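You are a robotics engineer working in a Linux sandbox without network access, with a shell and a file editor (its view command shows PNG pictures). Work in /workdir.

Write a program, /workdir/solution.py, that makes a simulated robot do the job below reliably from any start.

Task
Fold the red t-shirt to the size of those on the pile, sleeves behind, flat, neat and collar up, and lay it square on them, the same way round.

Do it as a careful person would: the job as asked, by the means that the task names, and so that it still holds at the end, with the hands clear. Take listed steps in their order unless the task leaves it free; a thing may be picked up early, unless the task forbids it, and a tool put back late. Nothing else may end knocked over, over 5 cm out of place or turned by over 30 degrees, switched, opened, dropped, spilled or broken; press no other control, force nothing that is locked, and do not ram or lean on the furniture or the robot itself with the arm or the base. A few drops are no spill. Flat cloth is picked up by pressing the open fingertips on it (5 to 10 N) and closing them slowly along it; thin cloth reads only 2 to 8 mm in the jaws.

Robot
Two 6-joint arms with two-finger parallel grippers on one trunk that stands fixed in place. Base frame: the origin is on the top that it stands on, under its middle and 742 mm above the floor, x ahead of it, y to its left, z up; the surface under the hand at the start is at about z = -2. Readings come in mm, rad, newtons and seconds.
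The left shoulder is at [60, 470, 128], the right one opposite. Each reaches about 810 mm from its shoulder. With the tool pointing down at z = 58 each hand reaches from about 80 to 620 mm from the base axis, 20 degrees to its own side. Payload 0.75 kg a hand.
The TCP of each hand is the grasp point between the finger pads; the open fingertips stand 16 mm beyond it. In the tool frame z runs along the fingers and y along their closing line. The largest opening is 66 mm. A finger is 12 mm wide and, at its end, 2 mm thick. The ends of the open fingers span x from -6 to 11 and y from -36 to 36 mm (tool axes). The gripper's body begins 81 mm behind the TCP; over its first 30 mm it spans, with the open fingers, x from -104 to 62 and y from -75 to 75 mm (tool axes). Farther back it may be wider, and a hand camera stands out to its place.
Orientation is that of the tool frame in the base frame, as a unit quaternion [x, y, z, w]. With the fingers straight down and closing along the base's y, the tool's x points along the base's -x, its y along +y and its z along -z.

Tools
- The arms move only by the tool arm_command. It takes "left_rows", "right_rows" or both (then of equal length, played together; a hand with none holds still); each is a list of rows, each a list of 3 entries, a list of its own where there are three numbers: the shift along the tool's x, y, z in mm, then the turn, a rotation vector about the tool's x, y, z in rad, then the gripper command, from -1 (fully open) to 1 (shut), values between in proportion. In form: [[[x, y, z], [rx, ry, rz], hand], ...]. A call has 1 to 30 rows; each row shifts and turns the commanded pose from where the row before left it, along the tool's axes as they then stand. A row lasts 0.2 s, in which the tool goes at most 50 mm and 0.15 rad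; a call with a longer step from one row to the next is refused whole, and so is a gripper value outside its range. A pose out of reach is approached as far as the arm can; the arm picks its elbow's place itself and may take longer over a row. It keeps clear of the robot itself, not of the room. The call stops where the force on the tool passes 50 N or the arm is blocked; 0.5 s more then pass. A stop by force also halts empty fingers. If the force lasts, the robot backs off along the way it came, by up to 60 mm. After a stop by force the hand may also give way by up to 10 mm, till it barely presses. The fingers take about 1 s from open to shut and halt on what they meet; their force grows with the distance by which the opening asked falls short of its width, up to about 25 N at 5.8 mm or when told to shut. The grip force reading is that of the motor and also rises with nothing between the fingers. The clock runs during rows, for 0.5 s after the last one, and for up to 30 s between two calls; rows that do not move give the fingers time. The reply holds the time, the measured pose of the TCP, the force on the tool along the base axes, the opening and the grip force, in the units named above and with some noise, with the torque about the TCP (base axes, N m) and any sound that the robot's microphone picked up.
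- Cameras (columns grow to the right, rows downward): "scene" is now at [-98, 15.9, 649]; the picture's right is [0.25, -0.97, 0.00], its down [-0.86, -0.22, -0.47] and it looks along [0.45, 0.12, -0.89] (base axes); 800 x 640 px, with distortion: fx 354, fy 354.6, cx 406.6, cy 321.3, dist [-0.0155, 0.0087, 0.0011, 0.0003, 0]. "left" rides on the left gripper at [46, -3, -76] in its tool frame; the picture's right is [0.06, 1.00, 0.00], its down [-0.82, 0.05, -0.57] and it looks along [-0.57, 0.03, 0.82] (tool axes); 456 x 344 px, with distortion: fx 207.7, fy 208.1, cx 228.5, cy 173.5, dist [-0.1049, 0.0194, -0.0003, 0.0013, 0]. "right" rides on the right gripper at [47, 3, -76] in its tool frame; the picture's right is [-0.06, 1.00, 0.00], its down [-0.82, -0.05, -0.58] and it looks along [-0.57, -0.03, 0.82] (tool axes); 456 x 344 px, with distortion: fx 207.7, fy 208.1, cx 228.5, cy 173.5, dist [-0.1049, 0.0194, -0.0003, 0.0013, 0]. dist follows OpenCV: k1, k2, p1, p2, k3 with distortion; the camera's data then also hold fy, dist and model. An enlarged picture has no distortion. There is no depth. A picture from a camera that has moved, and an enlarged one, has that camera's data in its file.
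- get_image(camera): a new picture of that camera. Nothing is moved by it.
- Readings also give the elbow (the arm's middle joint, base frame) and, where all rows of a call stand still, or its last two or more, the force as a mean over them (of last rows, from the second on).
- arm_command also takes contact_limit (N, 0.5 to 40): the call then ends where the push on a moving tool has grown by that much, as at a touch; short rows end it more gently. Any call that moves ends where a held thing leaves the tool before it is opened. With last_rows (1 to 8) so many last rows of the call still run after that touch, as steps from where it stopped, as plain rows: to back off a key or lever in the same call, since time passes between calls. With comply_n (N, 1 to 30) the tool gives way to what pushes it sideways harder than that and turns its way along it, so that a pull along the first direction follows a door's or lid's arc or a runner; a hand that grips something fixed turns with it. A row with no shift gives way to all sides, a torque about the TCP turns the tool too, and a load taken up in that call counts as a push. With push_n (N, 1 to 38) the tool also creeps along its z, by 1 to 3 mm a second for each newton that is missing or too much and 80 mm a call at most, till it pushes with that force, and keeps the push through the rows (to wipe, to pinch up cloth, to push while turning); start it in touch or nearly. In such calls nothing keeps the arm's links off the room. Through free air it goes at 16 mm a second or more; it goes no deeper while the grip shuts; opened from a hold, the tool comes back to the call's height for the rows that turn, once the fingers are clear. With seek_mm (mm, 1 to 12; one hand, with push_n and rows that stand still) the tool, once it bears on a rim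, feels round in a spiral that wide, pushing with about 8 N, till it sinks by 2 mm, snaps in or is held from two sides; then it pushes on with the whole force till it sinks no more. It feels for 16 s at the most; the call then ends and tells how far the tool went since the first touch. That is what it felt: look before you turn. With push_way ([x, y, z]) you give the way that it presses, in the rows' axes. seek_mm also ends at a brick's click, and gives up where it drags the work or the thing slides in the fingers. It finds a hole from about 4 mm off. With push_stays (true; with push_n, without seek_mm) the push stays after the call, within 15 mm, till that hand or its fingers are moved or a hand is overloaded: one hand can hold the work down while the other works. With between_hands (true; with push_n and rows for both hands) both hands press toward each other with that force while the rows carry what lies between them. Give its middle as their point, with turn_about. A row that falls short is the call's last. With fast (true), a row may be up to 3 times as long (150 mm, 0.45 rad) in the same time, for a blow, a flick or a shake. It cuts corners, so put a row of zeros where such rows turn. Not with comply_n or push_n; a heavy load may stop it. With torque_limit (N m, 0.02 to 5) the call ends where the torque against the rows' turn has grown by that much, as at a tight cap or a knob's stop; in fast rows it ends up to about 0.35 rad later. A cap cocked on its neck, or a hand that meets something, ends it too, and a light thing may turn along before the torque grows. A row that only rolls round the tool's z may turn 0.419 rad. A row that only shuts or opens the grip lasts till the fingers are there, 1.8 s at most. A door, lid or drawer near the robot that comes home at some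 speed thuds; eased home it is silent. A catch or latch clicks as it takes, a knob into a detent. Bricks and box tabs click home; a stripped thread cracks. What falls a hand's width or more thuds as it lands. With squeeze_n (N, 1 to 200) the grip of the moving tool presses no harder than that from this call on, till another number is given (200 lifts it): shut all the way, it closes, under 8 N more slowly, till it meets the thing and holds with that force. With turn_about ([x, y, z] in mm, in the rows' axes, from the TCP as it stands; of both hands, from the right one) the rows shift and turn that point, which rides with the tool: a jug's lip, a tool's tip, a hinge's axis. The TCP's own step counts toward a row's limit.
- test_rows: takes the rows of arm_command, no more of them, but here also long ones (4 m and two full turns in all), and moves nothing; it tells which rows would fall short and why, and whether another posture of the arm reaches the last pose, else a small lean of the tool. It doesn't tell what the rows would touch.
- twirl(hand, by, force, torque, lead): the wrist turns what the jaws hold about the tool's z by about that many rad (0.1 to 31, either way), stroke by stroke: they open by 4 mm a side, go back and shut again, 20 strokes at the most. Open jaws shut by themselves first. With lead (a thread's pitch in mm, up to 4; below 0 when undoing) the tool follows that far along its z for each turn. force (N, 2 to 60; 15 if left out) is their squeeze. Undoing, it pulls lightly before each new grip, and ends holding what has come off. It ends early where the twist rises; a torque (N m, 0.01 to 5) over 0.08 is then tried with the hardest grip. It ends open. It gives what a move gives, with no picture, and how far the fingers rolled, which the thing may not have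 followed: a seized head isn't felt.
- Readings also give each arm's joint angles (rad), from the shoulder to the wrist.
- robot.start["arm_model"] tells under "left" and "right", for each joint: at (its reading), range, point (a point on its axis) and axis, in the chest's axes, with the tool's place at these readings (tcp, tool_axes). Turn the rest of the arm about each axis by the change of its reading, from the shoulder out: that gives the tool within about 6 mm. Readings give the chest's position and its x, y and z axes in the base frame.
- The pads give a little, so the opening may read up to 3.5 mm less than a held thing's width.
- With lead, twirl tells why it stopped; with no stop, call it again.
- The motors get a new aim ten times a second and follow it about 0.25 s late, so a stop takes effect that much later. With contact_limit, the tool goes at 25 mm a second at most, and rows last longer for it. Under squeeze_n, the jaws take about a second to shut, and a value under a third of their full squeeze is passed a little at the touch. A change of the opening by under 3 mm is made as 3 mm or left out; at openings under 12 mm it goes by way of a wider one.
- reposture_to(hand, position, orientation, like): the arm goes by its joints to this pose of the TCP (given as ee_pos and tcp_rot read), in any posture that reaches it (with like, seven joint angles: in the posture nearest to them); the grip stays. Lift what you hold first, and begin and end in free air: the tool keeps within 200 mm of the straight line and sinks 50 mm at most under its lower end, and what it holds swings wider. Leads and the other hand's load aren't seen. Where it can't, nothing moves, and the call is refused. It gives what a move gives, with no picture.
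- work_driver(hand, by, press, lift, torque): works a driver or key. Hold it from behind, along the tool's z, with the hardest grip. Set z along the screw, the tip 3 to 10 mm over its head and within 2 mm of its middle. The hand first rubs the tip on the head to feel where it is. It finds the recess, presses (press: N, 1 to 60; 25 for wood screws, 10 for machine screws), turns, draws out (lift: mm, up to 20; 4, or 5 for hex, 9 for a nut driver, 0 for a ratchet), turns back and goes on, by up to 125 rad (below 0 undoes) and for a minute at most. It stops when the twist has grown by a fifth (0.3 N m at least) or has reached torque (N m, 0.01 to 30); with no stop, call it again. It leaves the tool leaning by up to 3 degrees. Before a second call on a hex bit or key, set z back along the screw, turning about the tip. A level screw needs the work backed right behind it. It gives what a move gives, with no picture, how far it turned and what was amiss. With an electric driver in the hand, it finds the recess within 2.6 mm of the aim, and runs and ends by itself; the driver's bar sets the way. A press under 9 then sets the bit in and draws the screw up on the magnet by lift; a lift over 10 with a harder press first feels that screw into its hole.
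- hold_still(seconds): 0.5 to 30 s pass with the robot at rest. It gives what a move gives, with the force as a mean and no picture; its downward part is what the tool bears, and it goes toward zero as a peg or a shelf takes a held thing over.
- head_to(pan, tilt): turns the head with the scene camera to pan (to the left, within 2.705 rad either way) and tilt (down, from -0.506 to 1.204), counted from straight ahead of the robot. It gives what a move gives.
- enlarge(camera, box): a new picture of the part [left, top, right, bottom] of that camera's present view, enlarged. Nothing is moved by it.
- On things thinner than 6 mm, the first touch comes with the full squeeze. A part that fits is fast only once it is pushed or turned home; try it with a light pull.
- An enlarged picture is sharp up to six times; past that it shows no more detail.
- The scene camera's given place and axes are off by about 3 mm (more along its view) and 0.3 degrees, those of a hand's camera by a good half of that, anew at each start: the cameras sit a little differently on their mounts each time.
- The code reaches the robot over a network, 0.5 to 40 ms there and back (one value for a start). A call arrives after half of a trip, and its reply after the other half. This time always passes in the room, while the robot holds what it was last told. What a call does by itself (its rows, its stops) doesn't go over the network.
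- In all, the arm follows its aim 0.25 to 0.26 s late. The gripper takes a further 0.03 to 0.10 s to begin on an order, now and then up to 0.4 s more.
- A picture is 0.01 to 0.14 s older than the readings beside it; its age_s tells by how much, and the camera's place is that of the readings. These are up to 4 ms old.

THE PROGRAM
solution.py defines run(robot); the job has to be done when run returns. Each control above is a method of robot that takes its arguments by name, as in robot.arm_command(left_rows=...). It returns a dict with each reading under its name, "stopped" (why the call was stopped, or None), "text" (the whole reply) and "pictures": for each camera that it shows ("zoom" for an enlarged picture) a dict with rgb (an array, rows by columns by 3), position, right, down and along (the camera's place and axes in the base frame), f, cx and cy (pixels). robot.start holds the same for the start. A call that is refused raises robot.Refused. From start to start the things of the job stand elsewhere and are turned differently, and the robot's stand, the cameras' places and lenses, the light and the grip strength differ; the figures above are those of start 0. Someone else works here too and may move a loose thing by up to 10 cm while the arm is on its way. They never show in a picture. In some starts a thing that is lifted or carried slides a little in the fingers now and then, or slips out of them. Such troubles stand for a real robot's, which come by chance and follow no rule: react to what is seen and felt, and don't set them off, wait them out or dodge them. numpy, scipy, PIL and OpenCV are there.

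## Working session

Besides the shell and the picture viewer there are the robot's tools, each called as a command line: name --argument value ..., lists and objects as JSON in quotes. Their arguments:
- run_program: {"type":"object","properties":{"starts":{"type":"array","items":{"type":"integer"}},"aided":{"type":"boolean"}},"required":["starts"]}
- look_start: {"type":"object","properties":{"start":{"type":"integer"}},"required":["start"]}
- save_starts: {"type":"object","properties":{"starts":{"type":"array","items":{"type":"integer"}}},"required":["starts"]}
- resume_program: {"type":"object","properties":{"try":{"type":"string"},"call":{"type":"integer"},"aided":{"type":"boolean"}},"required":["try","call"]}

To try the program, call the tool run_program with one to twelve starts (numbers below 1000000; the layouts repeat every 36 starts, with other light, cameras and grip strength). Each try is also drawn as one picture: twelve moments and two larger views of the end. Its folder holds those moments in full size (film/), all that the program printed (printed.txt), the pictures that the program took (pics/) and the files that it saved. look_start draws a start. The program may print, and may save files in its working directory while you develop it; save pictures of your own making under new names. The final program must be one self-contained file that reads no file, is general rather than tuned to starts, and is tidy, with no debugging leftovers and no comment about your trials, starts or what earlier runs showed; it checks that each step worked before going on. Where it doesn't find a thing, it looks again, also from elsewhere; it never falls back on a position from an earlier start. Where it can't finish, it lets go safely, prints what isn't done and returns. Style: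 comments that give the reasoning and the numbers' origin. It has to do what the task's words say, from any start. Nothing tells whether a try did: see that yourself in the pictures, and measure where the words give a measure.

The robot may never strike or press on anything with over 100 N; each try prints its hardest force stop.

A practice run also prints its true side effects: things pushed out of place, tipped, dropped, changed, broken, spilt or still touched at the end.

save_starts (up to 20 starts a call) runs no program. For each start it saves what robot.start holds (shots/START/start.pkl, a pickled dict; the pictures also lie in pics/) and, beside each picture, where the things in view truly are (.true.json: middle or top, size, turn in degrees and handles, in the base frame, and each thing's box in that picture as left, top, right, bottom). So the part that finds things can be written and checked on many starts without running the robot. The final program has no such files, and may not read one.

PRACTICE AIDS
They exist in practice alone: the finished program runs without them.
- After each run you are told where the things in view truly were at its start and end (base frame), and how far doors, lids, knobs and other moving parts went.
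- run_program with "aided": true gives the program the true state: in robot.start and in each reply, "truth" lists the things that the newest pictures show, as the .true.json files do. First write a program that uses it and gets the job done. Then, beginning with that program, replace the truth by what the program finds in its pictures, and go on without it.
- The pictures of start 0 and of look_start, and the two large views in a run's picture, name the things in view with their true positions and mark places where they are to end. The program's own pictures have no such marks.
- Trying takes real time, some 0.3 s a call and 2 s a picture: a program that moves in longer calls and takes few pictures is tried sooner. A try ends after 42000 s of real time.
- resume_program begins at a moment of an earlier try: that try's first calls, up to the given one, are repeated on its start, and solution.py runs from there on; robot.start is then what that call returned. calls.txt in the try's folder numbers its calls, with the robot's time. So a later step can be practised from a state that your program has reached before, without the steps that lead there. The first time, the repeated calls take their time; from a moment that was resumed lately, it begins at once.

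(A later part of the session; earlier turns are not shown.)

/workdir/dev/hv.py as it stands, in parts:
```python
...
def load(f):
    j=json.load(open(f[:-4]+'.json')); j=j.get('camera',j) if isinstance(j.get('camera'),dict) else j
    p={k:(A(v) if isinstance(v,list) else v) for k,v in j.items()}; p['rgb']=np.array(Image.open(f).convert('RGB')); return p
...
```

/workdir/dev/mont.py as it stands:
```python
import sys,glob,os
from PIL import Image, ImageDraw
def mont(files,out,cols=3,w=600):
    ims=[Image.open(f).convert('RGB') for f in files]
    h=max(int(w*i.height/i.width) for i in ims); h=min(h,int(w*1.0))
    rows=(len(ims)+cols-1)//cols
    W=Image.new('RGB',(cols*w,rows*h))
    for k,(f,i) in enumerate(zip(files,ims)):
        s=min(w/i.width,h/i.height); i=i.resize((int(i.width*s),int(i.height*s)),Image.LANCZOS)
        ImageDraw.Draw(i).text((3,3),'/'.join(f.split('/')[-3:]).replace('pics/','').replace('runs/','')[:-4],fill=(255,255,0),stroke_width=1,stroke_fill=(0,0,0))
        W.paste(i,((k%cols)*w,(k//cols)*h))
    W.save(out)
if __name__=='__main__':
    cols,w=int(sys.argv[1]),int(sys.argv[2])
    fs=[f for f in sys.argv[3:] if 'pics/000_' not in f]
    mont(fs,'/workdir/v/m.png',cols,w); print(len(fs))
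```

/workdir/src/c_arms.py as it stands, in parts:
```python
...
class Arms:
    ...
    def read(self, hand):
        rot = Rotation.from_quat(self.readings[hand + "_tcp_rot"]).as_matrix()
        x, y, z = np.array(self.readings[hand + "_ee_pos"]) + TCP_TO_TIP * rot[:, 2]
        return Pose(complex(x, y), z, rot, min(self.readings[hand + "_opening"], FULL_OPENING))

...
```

View /workdir/v/m.png

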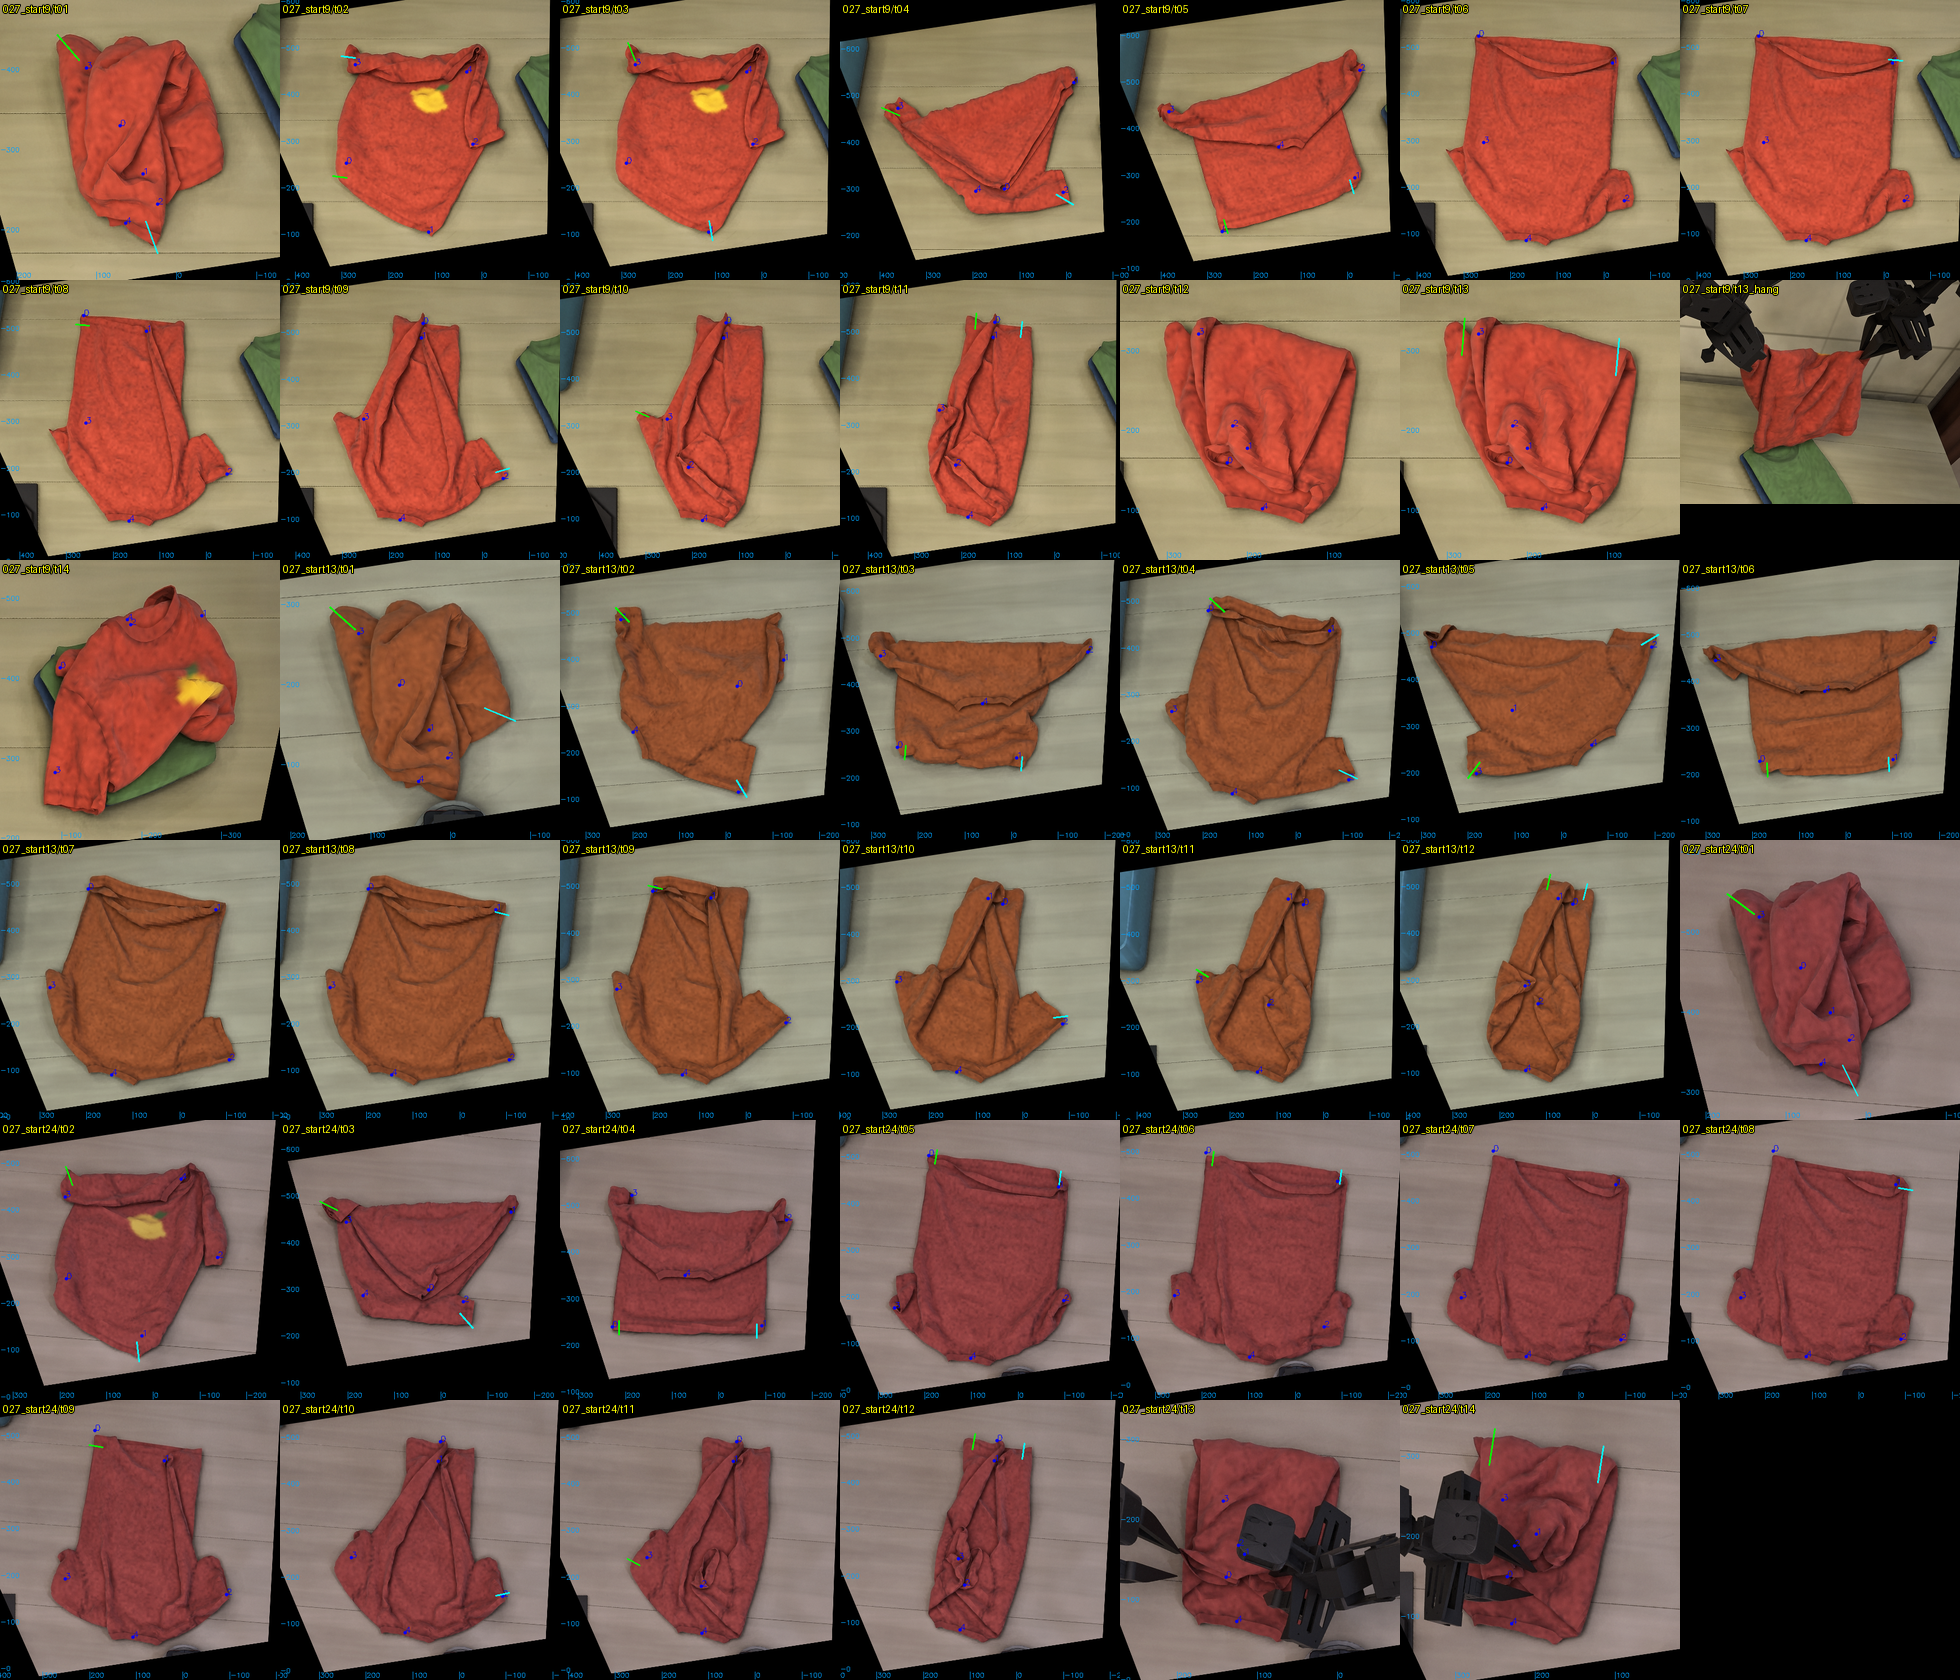

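```bash
cd /workdir && python3 dev/mont.py 7 280 runs/027_start5/t*.png runs/027_start8/t??.png runs/027_start7/t0[12].png runs/027_start31/t0[12].png runs/027_start16/t0[12].png runs/027_start16/h0[12].png; grep -n "LOOK t12" -A45 runs/027_start24/log.txt | cut -c1-230
```

```text
28
189:LOOK t12 call 188 area 69 {'centre': [278, 80, 8], 'top_z': 35, 'own_corners': [[490, 42, 16], [447, 48, 10], [180, 112, 18], [237, 125, 26]], 'lies_open': 0.46, 'neck': [84, 122, 1]}
190-PINCH left (488,92) out -9 facing -99 lean 0.55
191-PINCH right (467,-14) out -9 facing 81 lean 0.55
192-#189 [2576 242.5] pinch/approach n14 | l [499  78  50] F[-6  4  1] o34.6 | r [468   6  41] F[-5 -5  0] o33.7  
193-  sight left h44 (2,1) floor -4
194-  sight right h45 (13,9) floor -4
195-#192 [2578 243.4] _/pinch n1 | l [502  77  43] F[-2  2  2] o34.6 | r [481  18  31] F[-6 -5  0] o33.7  
196-#193 [2608 245.8] pinch/touch_down n9 | l [508  73  11] F[2 0 3] o34.6 | r [487  21   3] F[-2  0  1] o33.7 stopped in row 9 (left hand): touch 
197-#194 [2629 247.2] pinch/touch_down n6 | r [488  22   2] F[-2 -1  2] o33.7 stopped in row 4 (right hand): touch 
198-#195 [2640 247.9] _/pinch n1 | l [508  73  11] F[ 5 -2 10] o34.6 | r [488  22   2] F[7 5 7] o33.7  
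199-  sight left h46 (5,-1) floor 3
200-  sight right h47 (13,12) floor -6
201-#198 [2675 249.7] pinch/correct n6 | l [491  83  12] F[-1  2  6] o34.6 | r [478   5   2] F[-3 -4  6] o33.7  
202-  sight left h48 (7,1) floor 4
203-  sight right h49 (11,5) floor -6
204-#201 [2749 252.3] _/pinch n1 | l [490  81  11] F[-4  2  6] o3.0 | r [475   8   3] F[-6 -4  6] o2.6  
205-#202 [2872 257.0] fold_hem/fold n20 | l [160 136  12] F[-1  4 18] o3.3 | r [130 104  24] F[0 0 2] o2.3  
206-#203 [2920 258.7] fold_hem/release n5 | l [135 173  27] F[ 2 -3 -2] o26.1 | r [103 100  15] F[-1  6  0] o26.4  ["right hand out of reach, approached as far as the arm can: row 4 (row 4: the arm would meet the robot's body; sho
207-#204 [2932 259.4] fold_hem/park n13 | l [145 194  39] F[ 2 -4 -2] o26.1 | r [103 100  15] F[-1  6  0] o26.4  ["right hand out of reach, approached as far as the arm can: row 1 (row 1: the arm would meet the robot's body; short
208-PILE (380,-370) -34 215x179 []
209-LOOK t13 call 208 area 29 {'centre': [204, 109, 13], 'top_z': 43, 'own_corners': [[128, 139, 5], [157, 116, 24], [168, 124, 14], [223, 143, 24]], 'lies_open': 0.27, 'neck': [73, 126, 1]}
210-#209 [3022 263.3] shove/approach n17 | r [349 182  20] F[-9 -8 24] o64.0  ['right hand out of reach, approached as far as the arm can: row 14 (row 14: joint 2 at its end (1 is at the shoulder); short by 4.0 mm and 0.017 rad)']
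211-#210 [3042 264.1] shove/touch_down n10 | r [350 183  20] F[-4 -4 23] o64.4  ['right hand out of reach, approached as far as the arm can: row 1 (row 1: joint 2 at its end (1 is at the shoulder); short by 5.0 mm and 0.0 rad)']
212-#211 [3127 269.2] stack/shove n23 | r [162 146 129] F[ 2  7 -1] o66.0  
213-#212 [3129 271.3] shove/park n7 | r [126 -51  25] F[-1  4 -3] o66.0  ['right hand out of reach, approached as far as the arm can: row 6 (row 6: joint 4 at its end (1 is at the shoulder); short by 28.0 mm and 0.052 rad)']
214-PILE (380,-370) -35 215x179 [('green', [392.0, -374.0, 29.0]), ('blue ', [400.0, -372.0, 9.0])]
215-#215 [3135 274.6] shove/approach n11 | r [363 154  69] F[-6 -7  2] o66.0  ['right hand out of reach, approached as far as the arm can: row 10 (row 10: joint 2 at its end (1 is at the shoulder); short by 39.0 mm and 0.0 rad)']
216-#216 [3136 275.7] shove/touch_down n10 | r [365 156  81] F[2 1 0] o66.0 stopped in row 3 (right hand): touch ['right hand out of reach, approached as far as the arm can: row 2 (row 2: joint 2 at its end (1 is at the shoulder);
217-#217 [3137 276.6] shove/touch_down n22 | r [365 158  95] F[-3 -4  3] o66.0 stopped in row 2 (right hand): touch ['right hand out of reach, approached as far as the arm can: row 2 (row 2: joint 2 at its end (1 is at the shoulde
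218-#218 [3138 277.6] shove/touch_down n24 | r [365 157  85] F[ 5  7 -2] o66.0 stopped in row 2 (right hand): touch ['right hand out of reach, approached as far as the arm can: row 2 (row 2: joint 2 at its end (1 is at the shoulde
219-#219 [3139 278.6] shove/touch_down n22 | r [369 159 107] F[-4 -4  2] o66.0 stopped in row 3 (right hand): touch ['right hand out of reach, approached as far as the arm can: row 2 (row 2: joint 2 at its end (1 is at the shoulde
220-#220 [3140 279.6] shove/touch_down n27 | r [367 159  99] F[ 4  5 -1] o66.0 stopped in row 2 (right hand): touch 
221-#221 [3142 280.6] shove/touch_down n25 | r [370 161 122] F[-1  0  2] o66.0 stopped in row 3 (right hand): touch ['right hand out of reach, approached as far as the arm can: row 2 (row 2: joint 2 at its end (1 is at the shoulde
222-#222 [3143 281.5] shove/touch_down n30 | r [372 162 114] F[1 0 2] o66.0  ['right hand out of reach, approached as far as the arm can: row 2 (row 2: joint 2 at its end (1 is at the shoulder); short by 3.0 mm and 0.0 rad)']
223-#223 [3149 287.7] stack/shove n28 | r [167  44 336] F[2 6 2] o66.0  
224-#224 [3152 290.0] shove/park n7 | r [ 144 -129  105] F[2 4 0] o66.0  
225-PILE (380,-370) 145 213x179 [('green', [392.0, -374.0, 29.0]), ('blue ', [400.0, -372.0, 9.0])]
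226-#227 [3156 292.6] shove/approach n15 | r [188 -88 135] F[ 0 -2  0] o66.0  ["right hand out of reach, approached as far as the arm can: row 8 (row 8: the arm can't take that pose from this posture; short by 17.0 mm and 0.122 ra
227-#228 [3159 295.1] shove/touch_down n10 | r [177 -61  93] F[-1 -4  1] o66.0  
228-#229 [3164 300.4] stack/shove n23 | r [ 266 -104  353] F[2 3 3] o66.0  
229-#230 [3166 302.1] shove/park n6 | r [ 110 -266  287] F[1 2 3] o66.0  
230-PILE (380,-370) -34 215x179 [('green', [392.0, -374.0, 29.0]), ('blue ', [400.0, -372.0, 9.0])]
231-#233 [3171 305.4] shove/approach n13 | r [310 -73 107] F[0 0 2] o66.0  
232-#234 [3173 307.9] shove/touch_down n10 | r [300 -48  63] F[-3 -3  2] o66.0  
233-#235 [3180 313.4] stack/shove n25 | r [286 -36 343] F[ 1  0 -2] o66.0  
234-#236 [3182 315.3] shove/park n7 | r [ 107 -265  289] F[0 3 2] o66.0  
```

View /workdir/v/m.png

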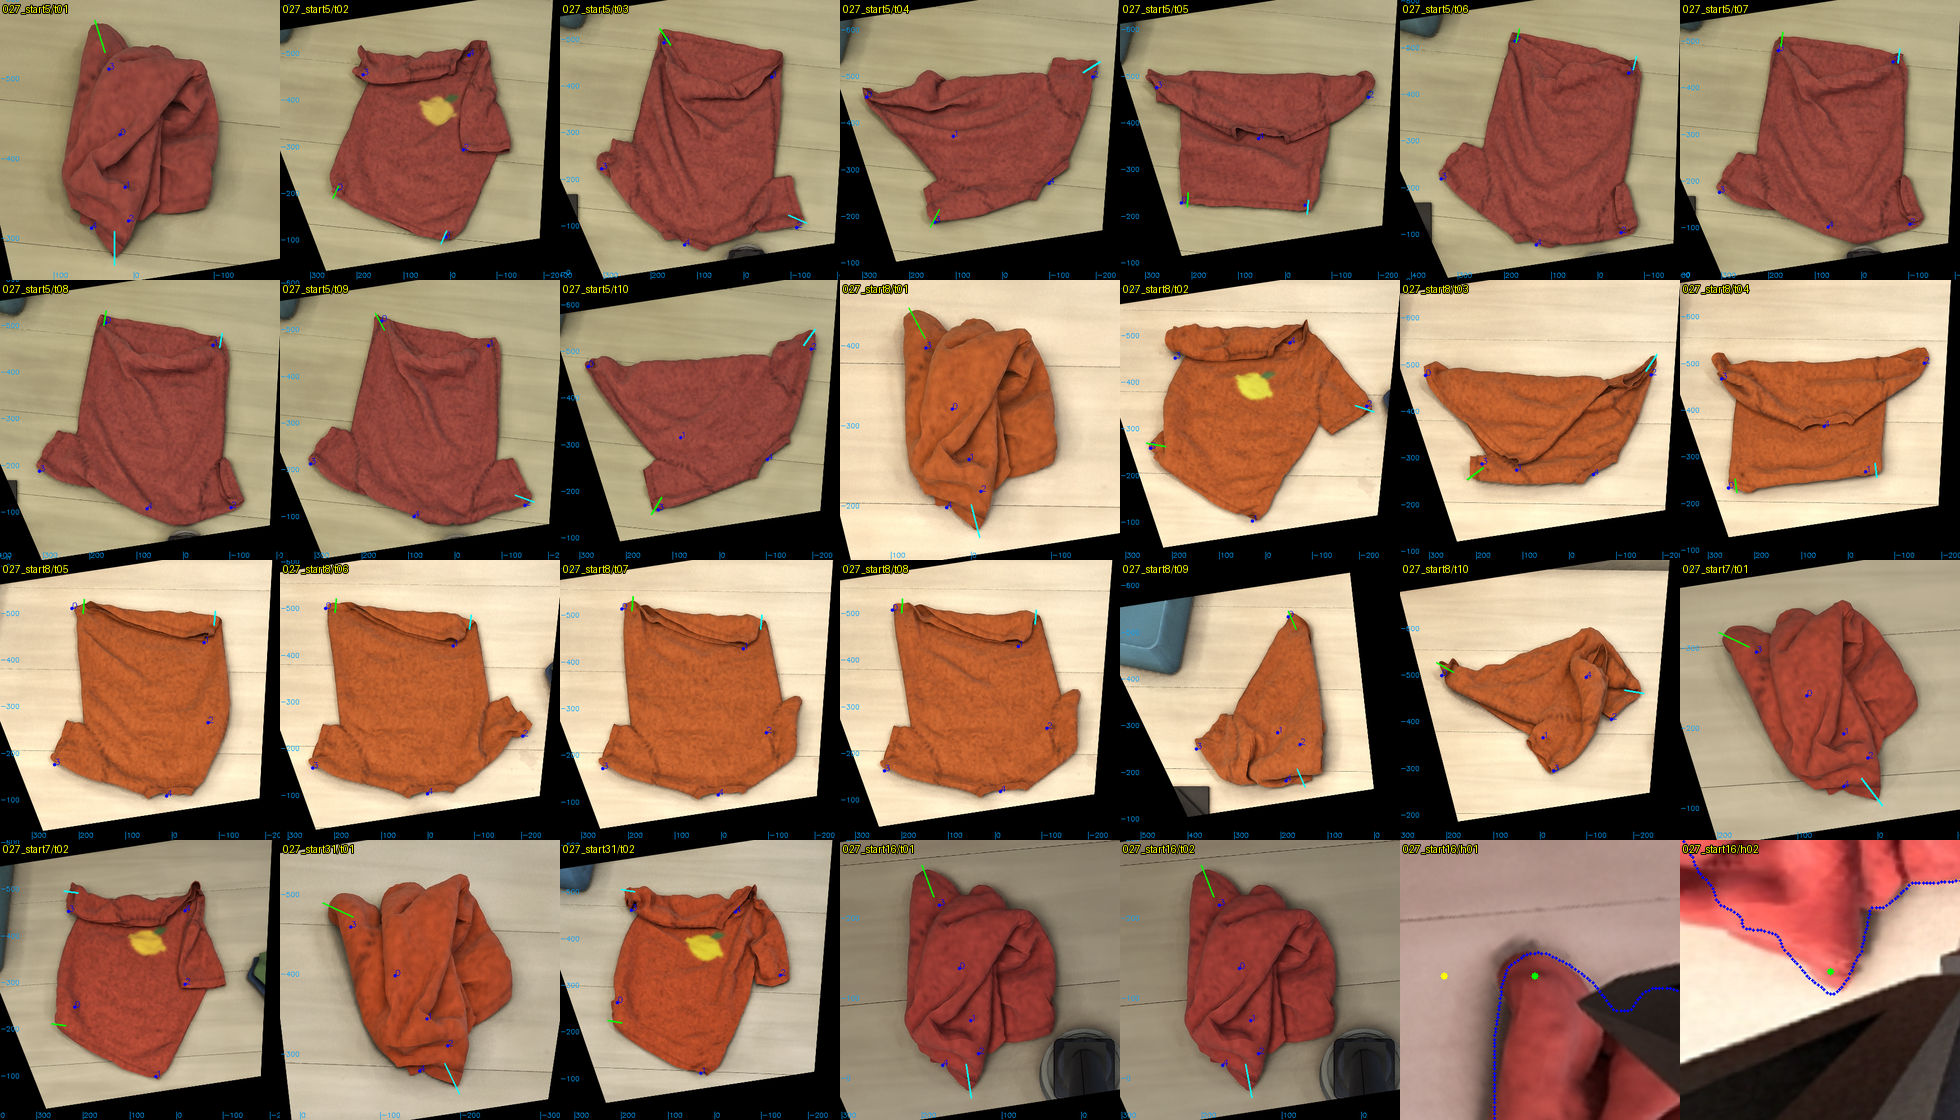

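```bash
cd /workdir && grep -B9 "passed its limit" runs/027_start0/log.txt | head -12 | cut -c1-200; echo; grep -B6 "passed its limit" runs/027_start5/log.txt | head -8| cut -c1-200; echo; grep -B4 "left the tool" runs/027_start0/log.txt | head -5| cut -c1-200; echo; grep -A34 "LOOK t11" runs/027_start1/log.txt | cut -c1-160; echo; sed -n 1,16p runs/027_start16/log.txt | cut -c1-260; cat runs/027_start*/log.txt | grep -o "row [0-9]*: [a-z' ]*[0-9]\?[a-z' ]*" | sed 's/row [0-9]*: //' | sort | uniq -c
```

```text
  sight left h19 False floor -2
#71 [913 82.0] _/pinch n1 | l [492 320  -2] F[-29  10  27] o0.0  
#72 [932 83.3] _/pinch n2 | l [515 315  18] F[-6  2  0] o38.1  
#73 [942 84.0] _/pinch n1 | l [514 316  16] F[ 4 -1  0] o45.9  
#74 [969 85.9] pinch/touch_down n8 | l [515 316   0] F[-2  0  2] o45.9 stopped in row 7 (left hand): touch 
#75 [979 86.6] _/pinch n1 | l [516 316   0] F[ 0  2 16] o47.0  
  sight left h20 False floor -2
#77 [1000 88.4] pinch/correct n6 | l [506 319   0] F[-3  2 16] o47.0  
  sight left h21 False floor -2
#79 [1016 89.6] _/pinch n1 | l [491 320  -2] F[-21   6  21] o15.4 stopped in row 1 (left hand): the force on the tool passed its limit at 60 N (the readings are from after the stop) 
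Starting over: stopped in row 1 (left hand): the force on the tool passed its limit at 60 N (the readings are from after the stop); the commanded pose is now the measured one

  sight left h55 (-0,1) floor -0
  sight right h56 (-15,-1) floor -3
#210 [2688 275.0] pinch/correct n9 | l [167 135   2] F[-5 13 34] o43.6 | r [ 516 -189    6] F[1 0 1] o42.5  
  sight left h57 (-2,9) floor -2
  sight right h58 (-18,-5) floor 2
#213 [2716 276.7] pinch/correct n5 | l [165 142   2] F[-6 17 40] o43.7 | r [ 514 -195    6] F[2 0 2] o42.5  
#214 [2733 277.5] _/pinch n1 | l [164 143   2] F[ 1 -2  5] o41.0 | r [ 514 -195    5] F[4 2 0] o21.4 stopped in row 1 (left hand): the force on the tool passed its limit at 57 N (the readings are from
Starting over: stopped in row 1 (left hand): the force on the tool passed its limit at 57 N (the readings are from after the stop); the commanded pose is now the measured one

  sight left h11 (-7,-13) floor -3
  sight right h12 (-4,3) floor -2
#42 [587 48.9] pinch/correct n7 | l [506 295   3] F[ 1  1 13] o41.6  
#43 [603 50.2] _/pinch n1 | l [503 288   0] F[-1 -2 10] o1.1 | r [108 152   3] F[2 7 8] o3.5  
#44 [622 51.9] lay_by_corners/lift n4 | l [500 294  65] F[-2  0 -1] o0.0 | r [110 150  64] F[ 0  0 -1] o3.2 stopped in row 3 (left hand): the held thing left the tool 

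LOOK t11 call 229 area 109 {'centre': [291, 157, 1], 'top_z': 26, 'own_corners': [[531, 220, 9], [504, 106, 16], [200, -31, 3], [245, 390, 14]], 'lies_open': 0.
PINCH left (516,218) out 73 facing -17 lean 0.10
#230 [3450 308.8] pinch/approach n11 | l [543 209  66] F[ 0 -1  3] o29.5  
  sight left h58 (-2,2) floor -4
#232 [3451 309.6] _/pinch n1 | l [543 210  56] F[0 0 2] o29.5  
#233 [3453 311.7] pinch/touch_down n8 | l [547 207  15] F[ 1 -1  2] o29.5  
#234 [3454 312.5] _/pinch n1 | l [539 212  27] F[ 8 -3 -1] o29.5  
  sight left h59 (-17,4) floor 24
#236 [3457 314.9] pinch/correct n9 | l [505 222  40] F[1 0 2] o29.5  
  sight left h60 False floor 37
#238 [3460 316.5] _/pinch n1 | l [505 222  39] F[1 0 2] o0.0  
#239 [3461 317.9] _/pinch n2 | l [540 213  51] F[-7  4  0] o30.0  
#240 [3462 318.6] _/pinch n1 | l [523 210  39] F[ 7 -4  0] o38.0  
#241 [3466 320.8] pinch/touch_down n8 | l [531 206  13] F[1 0 3] o38.0  
#242 [3470 321.5] _/pinch n1 | l [524 210  23] F[ 7 -4 -2] o38.0  
  sight left h61 (-19,3) floor 20
#244 [3473 323.7] pinch/correct n8 | l [502 216  38] F[ 1 -1  3] o38.0  
  sight left h62 False floor 34
#246 [3476 325.6] _/pinch n1 | l [501 216  37] F[ 0 -1  3] o0.0  
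#247 [3477 326.9] _/pinch n2 | l [524 210  50] F[-6  4  0] o38.0  
#248 [3479 328.1] _/pinch n1 | l [521 206  49] F[-7  4  0] o46.0  
#249 [3483 330.3] pinch/touch_down n8 | l [528 202  14] F[1 0 3] o46.0  
#250 [3487 331.0] _/pinch n1 | l [520 206  23] F[ 7 -4 -2] o46.0  
  sight left h63 (-20,2) floor 20
#252 [3490 333.2] pinch/correct n8 | l [498 210  37] F[0 0 2] o46.0  
  sight left h64 False floor 34
#254 [3493 335.5] _/pinch n1 | l [498 210  35] F[-1  0  1] o0.0  
#255 [3495 337.0] _/pinch n2 | l [518 204  48] F[-5  2  0] o45.5  
Traceback (most recent call last):
  File "solution.py", line 1100, in run
    try: (globals().get('experiment') or _run)(Spy(robot))
         ~~~~~~~~~~~~~~~~~~~~~~~~~~~~~~~~~~~~~^^^^^^^^^^^^
  File "solution.py", line 1013, in run
    shirt = job.fold_sides(shirt)
  File "solution.py", line 820, in fold_sides

#2 [2 2.3] survey/park n4 | l [251 469 229] F[2 0 2] o66.0 | r [ 252 -470  233] F[3 1 2] o66.0  
LOOK t01 call 6 area 36 {'centre': [125, 138, 16], 'top_z': 64, 'own_corners': [[137, 153, -8], [72, 139, -8], [31, 129, -4], [216, 178, -8]], 'lies_open': 0.24, 'neck': [16, 174, -8]}
PINCH left (246,192) out 20 facing -70 lean 0.00
PINCH right (-3,142) out -171 facing 99 lean 0.20
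#7 [11 7.8] pinch/approach n20 | l [248 244 154] F[0 1 1] o41.9 | r [ 49   1 144] F[-1 -6  0] o41.9  ["right hand out of reach, approached as far as the arm can: row 15 (row 15: the arm would meet the robot's body; short by 5.0 mm and 0.0 rad)"]
  sight left h01 (2,2) floor -4
  sight right h02 (4,-6) floor -4
#10 [13 8.7] _/pinch n1 | l [249 246 145] F[-1  0  2] o41.9 | r [ 50  -2 128] F[0 9 1] o41.9  
#11 [14 9.6] pinch/touch_down n9 | l [249 246 135] F[-1 -1  2] o41.9 | r [ 51  -2 126] F[-1  7  2] o41.9  ["right hand out of reach, approached as far as the arm can: row 2 (row 2: the arm would meet the robot's body; short by 4.0 mm and 0.0 rad)"]
#12 [16 10.9] _/pinch n4 | l [247 248 283] F[-1  3 -3] o41.9 | r [ 50   5 266] F[ 0 -9 -4] o41.9  
  sight left h03 False floor 281
  sight right h04 False floor 263
#15 [18 12.2] pinch/correct n30 | l [246 248 377] F[-2  3 -4] o41.9 | r [ 50   9 312] F[ 0 -3 -1] o41.9  ['right hand out of reach, approached as far as the arm can: row 2 (row 2: joint 5 at its end (1 is at the shoulder); short by 50.0 mm and 0.0 rad)']
#16 [19 13.1] pinch/correct n2 | l [249 244 347] F[ 2 -5  4] o41.9 | r [ 50  10 275] F[ 0 11  6] o41.9  
  sight left h05 False floor 344
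  sight right h06 False floor 272
      9 joint 2 at its end 
      1 joint 4 at its end 
     20 joint 5
     24 joint 5 at its end 
      5 joint 6 at its end 
      1 the arm can't take that pose from this posture
      6 the arm is stretched
      4 the arm would meet the robot's body
```

```bash
cd /workdir && for s in 1 2 8; do grep -E "/park|out of reach, app" runs/027_start$s/log.txt | sed 's/F\[[^]]*\]//g; s/approached as far as the arm can//' | cut -c1-230; echo; done; grep -h "joint 5\|joint 6\|stretched" runs/027_start{0,5,7,9,13,18,31}/log.txt | sed 's/F\[[^]]*\]//g; s/approached as far as the arm can//' | cut -c1-230
```

```text
#2 [3 2.6] survey/park n5 | l [250 471 230]  o66.0 | r [ 255 -470  230]  o66.0  
#26 [444 32.5] lay_by_corners/park n11 | l [252 471 228]  o35.8 | r [ 250 -471  231]  o35.8  
#46 [683 60.5] lay_by_corners/park n10 | l [254 473 229]  o35.8 | r [ 250 -470  221]  o36.0  
#76 [1086 102.5] lay_by_corners/park n9 | l [255 472 228]  o36.2 | r [ 251 -471  216]  o36.0  
#98 [1424 132.5] lay_by_corners/park n9 | l [254 469 220]  o35.8 | r [ 254 -472  208]  o36.2  
#128 [2073 173.4] lay_by_corners/park n10 | l [253 472 207]  o35.5 | r [ 252 -468  199]  o35.5  
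#152 [2478 204.9] lay_by_corners/park n9 | l [247 473 218]  o36.0 | r [ 252 -464  181]  o36.0  
#173 [2969 234.3] lay_by_corners/park n10 | l [252 470 199]  o36.0 | r [ 254 -465  181]  o35.8  
#193 [3248 261.0] lay_by_hem/park n11 | l [250 473 216]  o32.5 | r [ 254 -465  186]  o32.5  
#227 [3444 305.5] fold_sides/park n10 | r [ 252 -289  187]  o26.5  

#2 [2 2.4] survey/park n4 | l [249 468 228]  o65.9 | r [ 251 -467  230]  o65.9  
#30 [494 34.8] lay_by_corners/park n11 | l [253 470 229]  o35.7 | r [ 250 -467  241]  o36.1  
#58 [742 66.0] lay_by_corners/park n10 | l [253 466 225]  o35.7 | r [ 248 -469  242]  o35.7  
#78 [996 93.0] lay_by_corners/park n10 | l [254 471 225]  o35.9 | r [ 247 -466  234]  o35.7  
#98 [1272 119.8] lay_by_corners/park n10 | l [255 467 222]  o35.7 | r [ 249 -467  225]  o36.3  
#118 [1586 147.3] lay_by_hem/park n11 | l [254 464 221]  o31.7 | r [ 248 -462  229]  o32.3  
#138 [1830 174.3] lay_by_hem/park n11 | l [257 466 212]  o31.7 | r [ 247 -465  218]  o32.3  
#166 [2207 210.2] lay_by_hem/park n11 | l [256 461 207]  o31.7 | r [ 249 -467  208]  o31.5  
#187 [2520 239.1] lay_by_hem/park n11 | l [257 467 197]  o31.7 | r [ 252 -462  181]  o31.7  
#208 [2910 268.1] lay_by_hem/park n11 | l [255 465 197]  o31.9 | r [ 248 -465  174]  o31.7  
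#228 [3191 295.6] lay_by_hem/park n11 | l [253 469 196]  o31.7 | r [ 254 -465  173]  o32.1  

#2 [3 3.4] survey/park n9 | l [251 470 228]  o66.0 | r [ 251 -473  229]  o66.0  
#28 [484 35.0] lay_by_corners/park n11 | l [250 467 229]  o36.2 | r [ 252 -470  223]  o36.4  
#49 [780 61.2] lay_by_corners/park n9 | l [250 466 224]  o35.5 | r [ 251 -470  220]  o35.7  
#70 [1066 88.0] lay_by_corners/park n10 | l [248 468 224]  o35.9 | r [ 255 -468  210]  o36.0  
#90 [1295 113.8] lay_by_hem/park n11 | l [251 466 220]  o32.5 | r [ 258 -471  205]  o31.8  
#110 [1582 139.9] lay_by_hem/park n11 | l [249 467 214]  o32.5 | r [ 258 -469  191]  o32.0  
#130 [1835 166.4] lay_by_hem/park n11 | l [249 464 212]  o32.0 | r [ 259 -470  177]  o31.6  
#160 [2320 204.7] lay_by_hem/park n10 | l [249 463 196]  o31.8 | r [ 262 -471  172]  o32.1  
#181 [2636 233.1] lay_by_hem/park n11 | l [254 463 190]  o32.0 | r [ 266 -467  151]  o31.6  
#203 [3194 262.7] lay_by_corners/park n10 | l [257 463 181]  o35.9 | r [ 268 -470  150]  o36.0  
#225 [3475 291.1] lay_by_corners/park n10 | l [253 464 180]  o36.2 | r [ 265 -469  155]  o35.7  
```

```bash
cd /workdir && cat > dev/stat_pinch.py <<'E'
import re,glob,sys,numpy as np
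for f in sorted(glob.glob(f'runs/{sys.argv[1]}_start*/log.txt')):
    L=open(f).read().split('\n'); out=[]
    for i,l in enumerate(L):
        if '_/pinch n1' in l:
            for h,p,F,o in re.findall(r'\| (\w) \[([^]]*)\] F\[([^]]*)\] o([\d.]+)',l):
                if float(o)<12: out.append(f"{h}{p.split()[2]}/{F.split()[2]}N/{o}")
    print(f.split('/')[1],' '.join(out))
E
python3 dev/stat_pinch.py 027; python3 - <<'E'
import pickle
s=pickle.load(open('/workdir/shots/0/start.pkl','rb'))
import json; print(json.dumps(s['arm_model']['right']))
E
```

```text
027_start0 l2/5N/5.4 r3/4N/3.2 l0/10N/1.1 r3/8N/3.5 l0/3N/0.0 r4/9N/2.4 l-2/27N/0.0 l4/7N/1.9 r9/1N/0.0 r4/9N/2.4 l2/8N/2.2 r1/10N/2.7 l2/6N/3.5 r6/5N/3.2 l6/5N/3.2 r1/10N/4.9 l1/12N/1.9 r2/6N/3.2 l1/10N/3.2 r0/9N/3.0 l0/16N/3.0 r2/9N/2.7
027_start1 l-2/10N/2.8 r-2/6N/3.0 l-4/10N/2.0 r-3/10N/3.0 l-5/12N/2.5 r-4/8N/0.0 r-4/12N/2.0 l-3/10N/4.2 r-4/10N/3.5 l-5/9N/0.0 r-3/6N/2.5 l-3/10N/1.5 l-4/8N/3.0 r-2/9N/2.0 l-3/12N/3.2 r-2/6N/3.8 l-4/11N/2.8 r-3/12N/2.5 r13/2N/0.0 r14/3N/0.0 r-4/9N/2.5 l39/2N/0.0 l37/3N/0.0 l35/1N/0.0
027_start13 l3/6N/3.6 r7/7N/2.4 l3/7N/4.4 r6/6N/2.6 l4/2N/2.4 r6/6N/2.0 l3/4N/3.7 r5/8N/2.9 l0/6N/3.4 r1/10N/2.7 l1/12N/3.2 r5/13N/2.2 r2/8N/2.9 l2/6N/2.4 r4/11N/2.6 l1/12N/2.0
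027_start16 l265/0N/0.0 r210/3N/0.0 l230/1N/0.7 r195/2N/0.0 r100/0N/0.0
027_start18 l-3/11N/3.0 r2/8N/4.0 l-3/7N/3.3 r-3/12N/4.3 l0/7N/4.0 r-2/11N/4.0 l-4/12N/3.6 r-2/11N/4.3 r-1/10N/0.0 r-2/8N/4.0 l-3/9N/3.6 r-1/14N/2.0 l-4/15N/2.0 l-4/18N/0.0 r10/7N/0.0 l2/12N/1.7 r10/9N/2.3 l2/14N/4.6 r4/3N/4.6
027_start2 l3/11N/2.9 r3/6N/3.1 l2/9N/2.7 r5/2N/1.7 l1/12N/3.1 r0/11N/2.9 l3/9N/4.0 r2/6N/3.6 l2/10N/2.1 r1/9N/2.7 l1/6N/1.9 r1/5N/2.3 l2/13N/0.2 r1/4N/2.5 l2/6N/2.9 l1/9N/1.7 r0/8N/1.9 l3/9N/1.9 r1/10N/1.9 l2/8N/1.9 r0/9N/2.1
027_start24 l4/8N/3.3 r-1/5N/3.3 l3/6N/3.6 r-4/9N/3.3 l6/8N/4.3 r-1/10N/4.0 l0/10N/2.6 r-1/5N/2.0 l2/5N/2.6 r-2/7N/2.3 l1/9N/2.3 r-1/10N/2.3 r-1/12N/3.3 l1/10N/2.3 r-1/12N/3.6 l2/12N/2.6 l11/6N/3.0 r3/6N/2.6
027_start31 l3/9N/6.1 r-1/5N/3.4
027_start5 l7/5N/2.5 r1/9N/2.0 l-1/11N/2.3 r2/8N/1.8 l-1/7N/2.0 r0/10N/2.7 l0/9N/3.2 r-1/8N/3.1 l-1/14N/2.5 r1/8N/2.3 l3/1N/1.6 r0/10N/2.5 l0/7N/2.2 r0/6N/2.5 l0/6N/0.5 r0/4N/3.1 l0/7N/2.9 l1/6N/2.3 r-1/6N/2.3
027_start7 l-7/11N/3.0 r-8/10N/3.3
027_start8 l1/5N/3.2 r-3/8N/3.1 l0/8N/3.7 r-3/10N/2.9 l0/6N/4.1 r-2/11N/2.6 l-2/11N/2.6 r-2/12N/4.2 l-2/8N/2.6 r-2/6N/2.9 l-2/8N/2.9 r-3/8N/2.7 l-2/7N/0.0 r-3/12N/2.0 l-1/10N/1.9 l-1/9N/2.0 r-3/1N/0.7 l0/11N/2.4 r8/5N/6.1 l2/13N/2.4 r-2/14N/4.1
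027_start9 l-2/7N/3.8 r-1/3N/3.1 l-2/6N/4.0 r-2/10N/3.8 l-2/9N/4.5 r-2/9N/3.6 l-5/13N/3.1 r-3/5N/2.3 r-1/6N/2.3 l-3/11N/2.3 r-3/6N/2.5 l-3/18N/2.9 l2/7N/2.0 r3/6N/2.0 l-1/4N/3.8 r2/4N/5.0
{"at": [0.97267, 0.70354, 0.0, 0.50545, 0.0014, 1.95302, 0.96848], "range": [[-3.05433, 3.05433], [-1.81514, 1.22173], [0.0, 0.0], [0.03491, 3.10669], [-3.05433, 3.05433], [-1.8326, 2.19911], [-3.05433, 3.05433]], "point": [[60.0, -470.0, -48.0], [60.0, -470.0, 0.0], [60.0, -470.0, 0.0], [194.8, -272.1, 190.3], [300.2, -117.5, 261.1], [352.8, -40.2, 296.5], [351.5, -41.9, 191.8]], "axis": [[0.0, 0.0, 1.0], [-0.8264, 0.5631, 0.0], [0.0, 0.0, 0.0], [-0.8264, 0.5631, 0.0], [0.5266, 0.7729, 0.3541], [-0.8267, 0.5627, 0.0013], [-0.0125, -0.0161, -0.9998]], "slides": [false, false, false, false, false, false, false], "tcp": [350.4, -43.4, 96.8], "tool_axes": [[-0.9999, -0.0039, 0.0117], [-0.0041, 0.9999, -0.016], [-0.0117, -0.0161, -0.9998]]}
```

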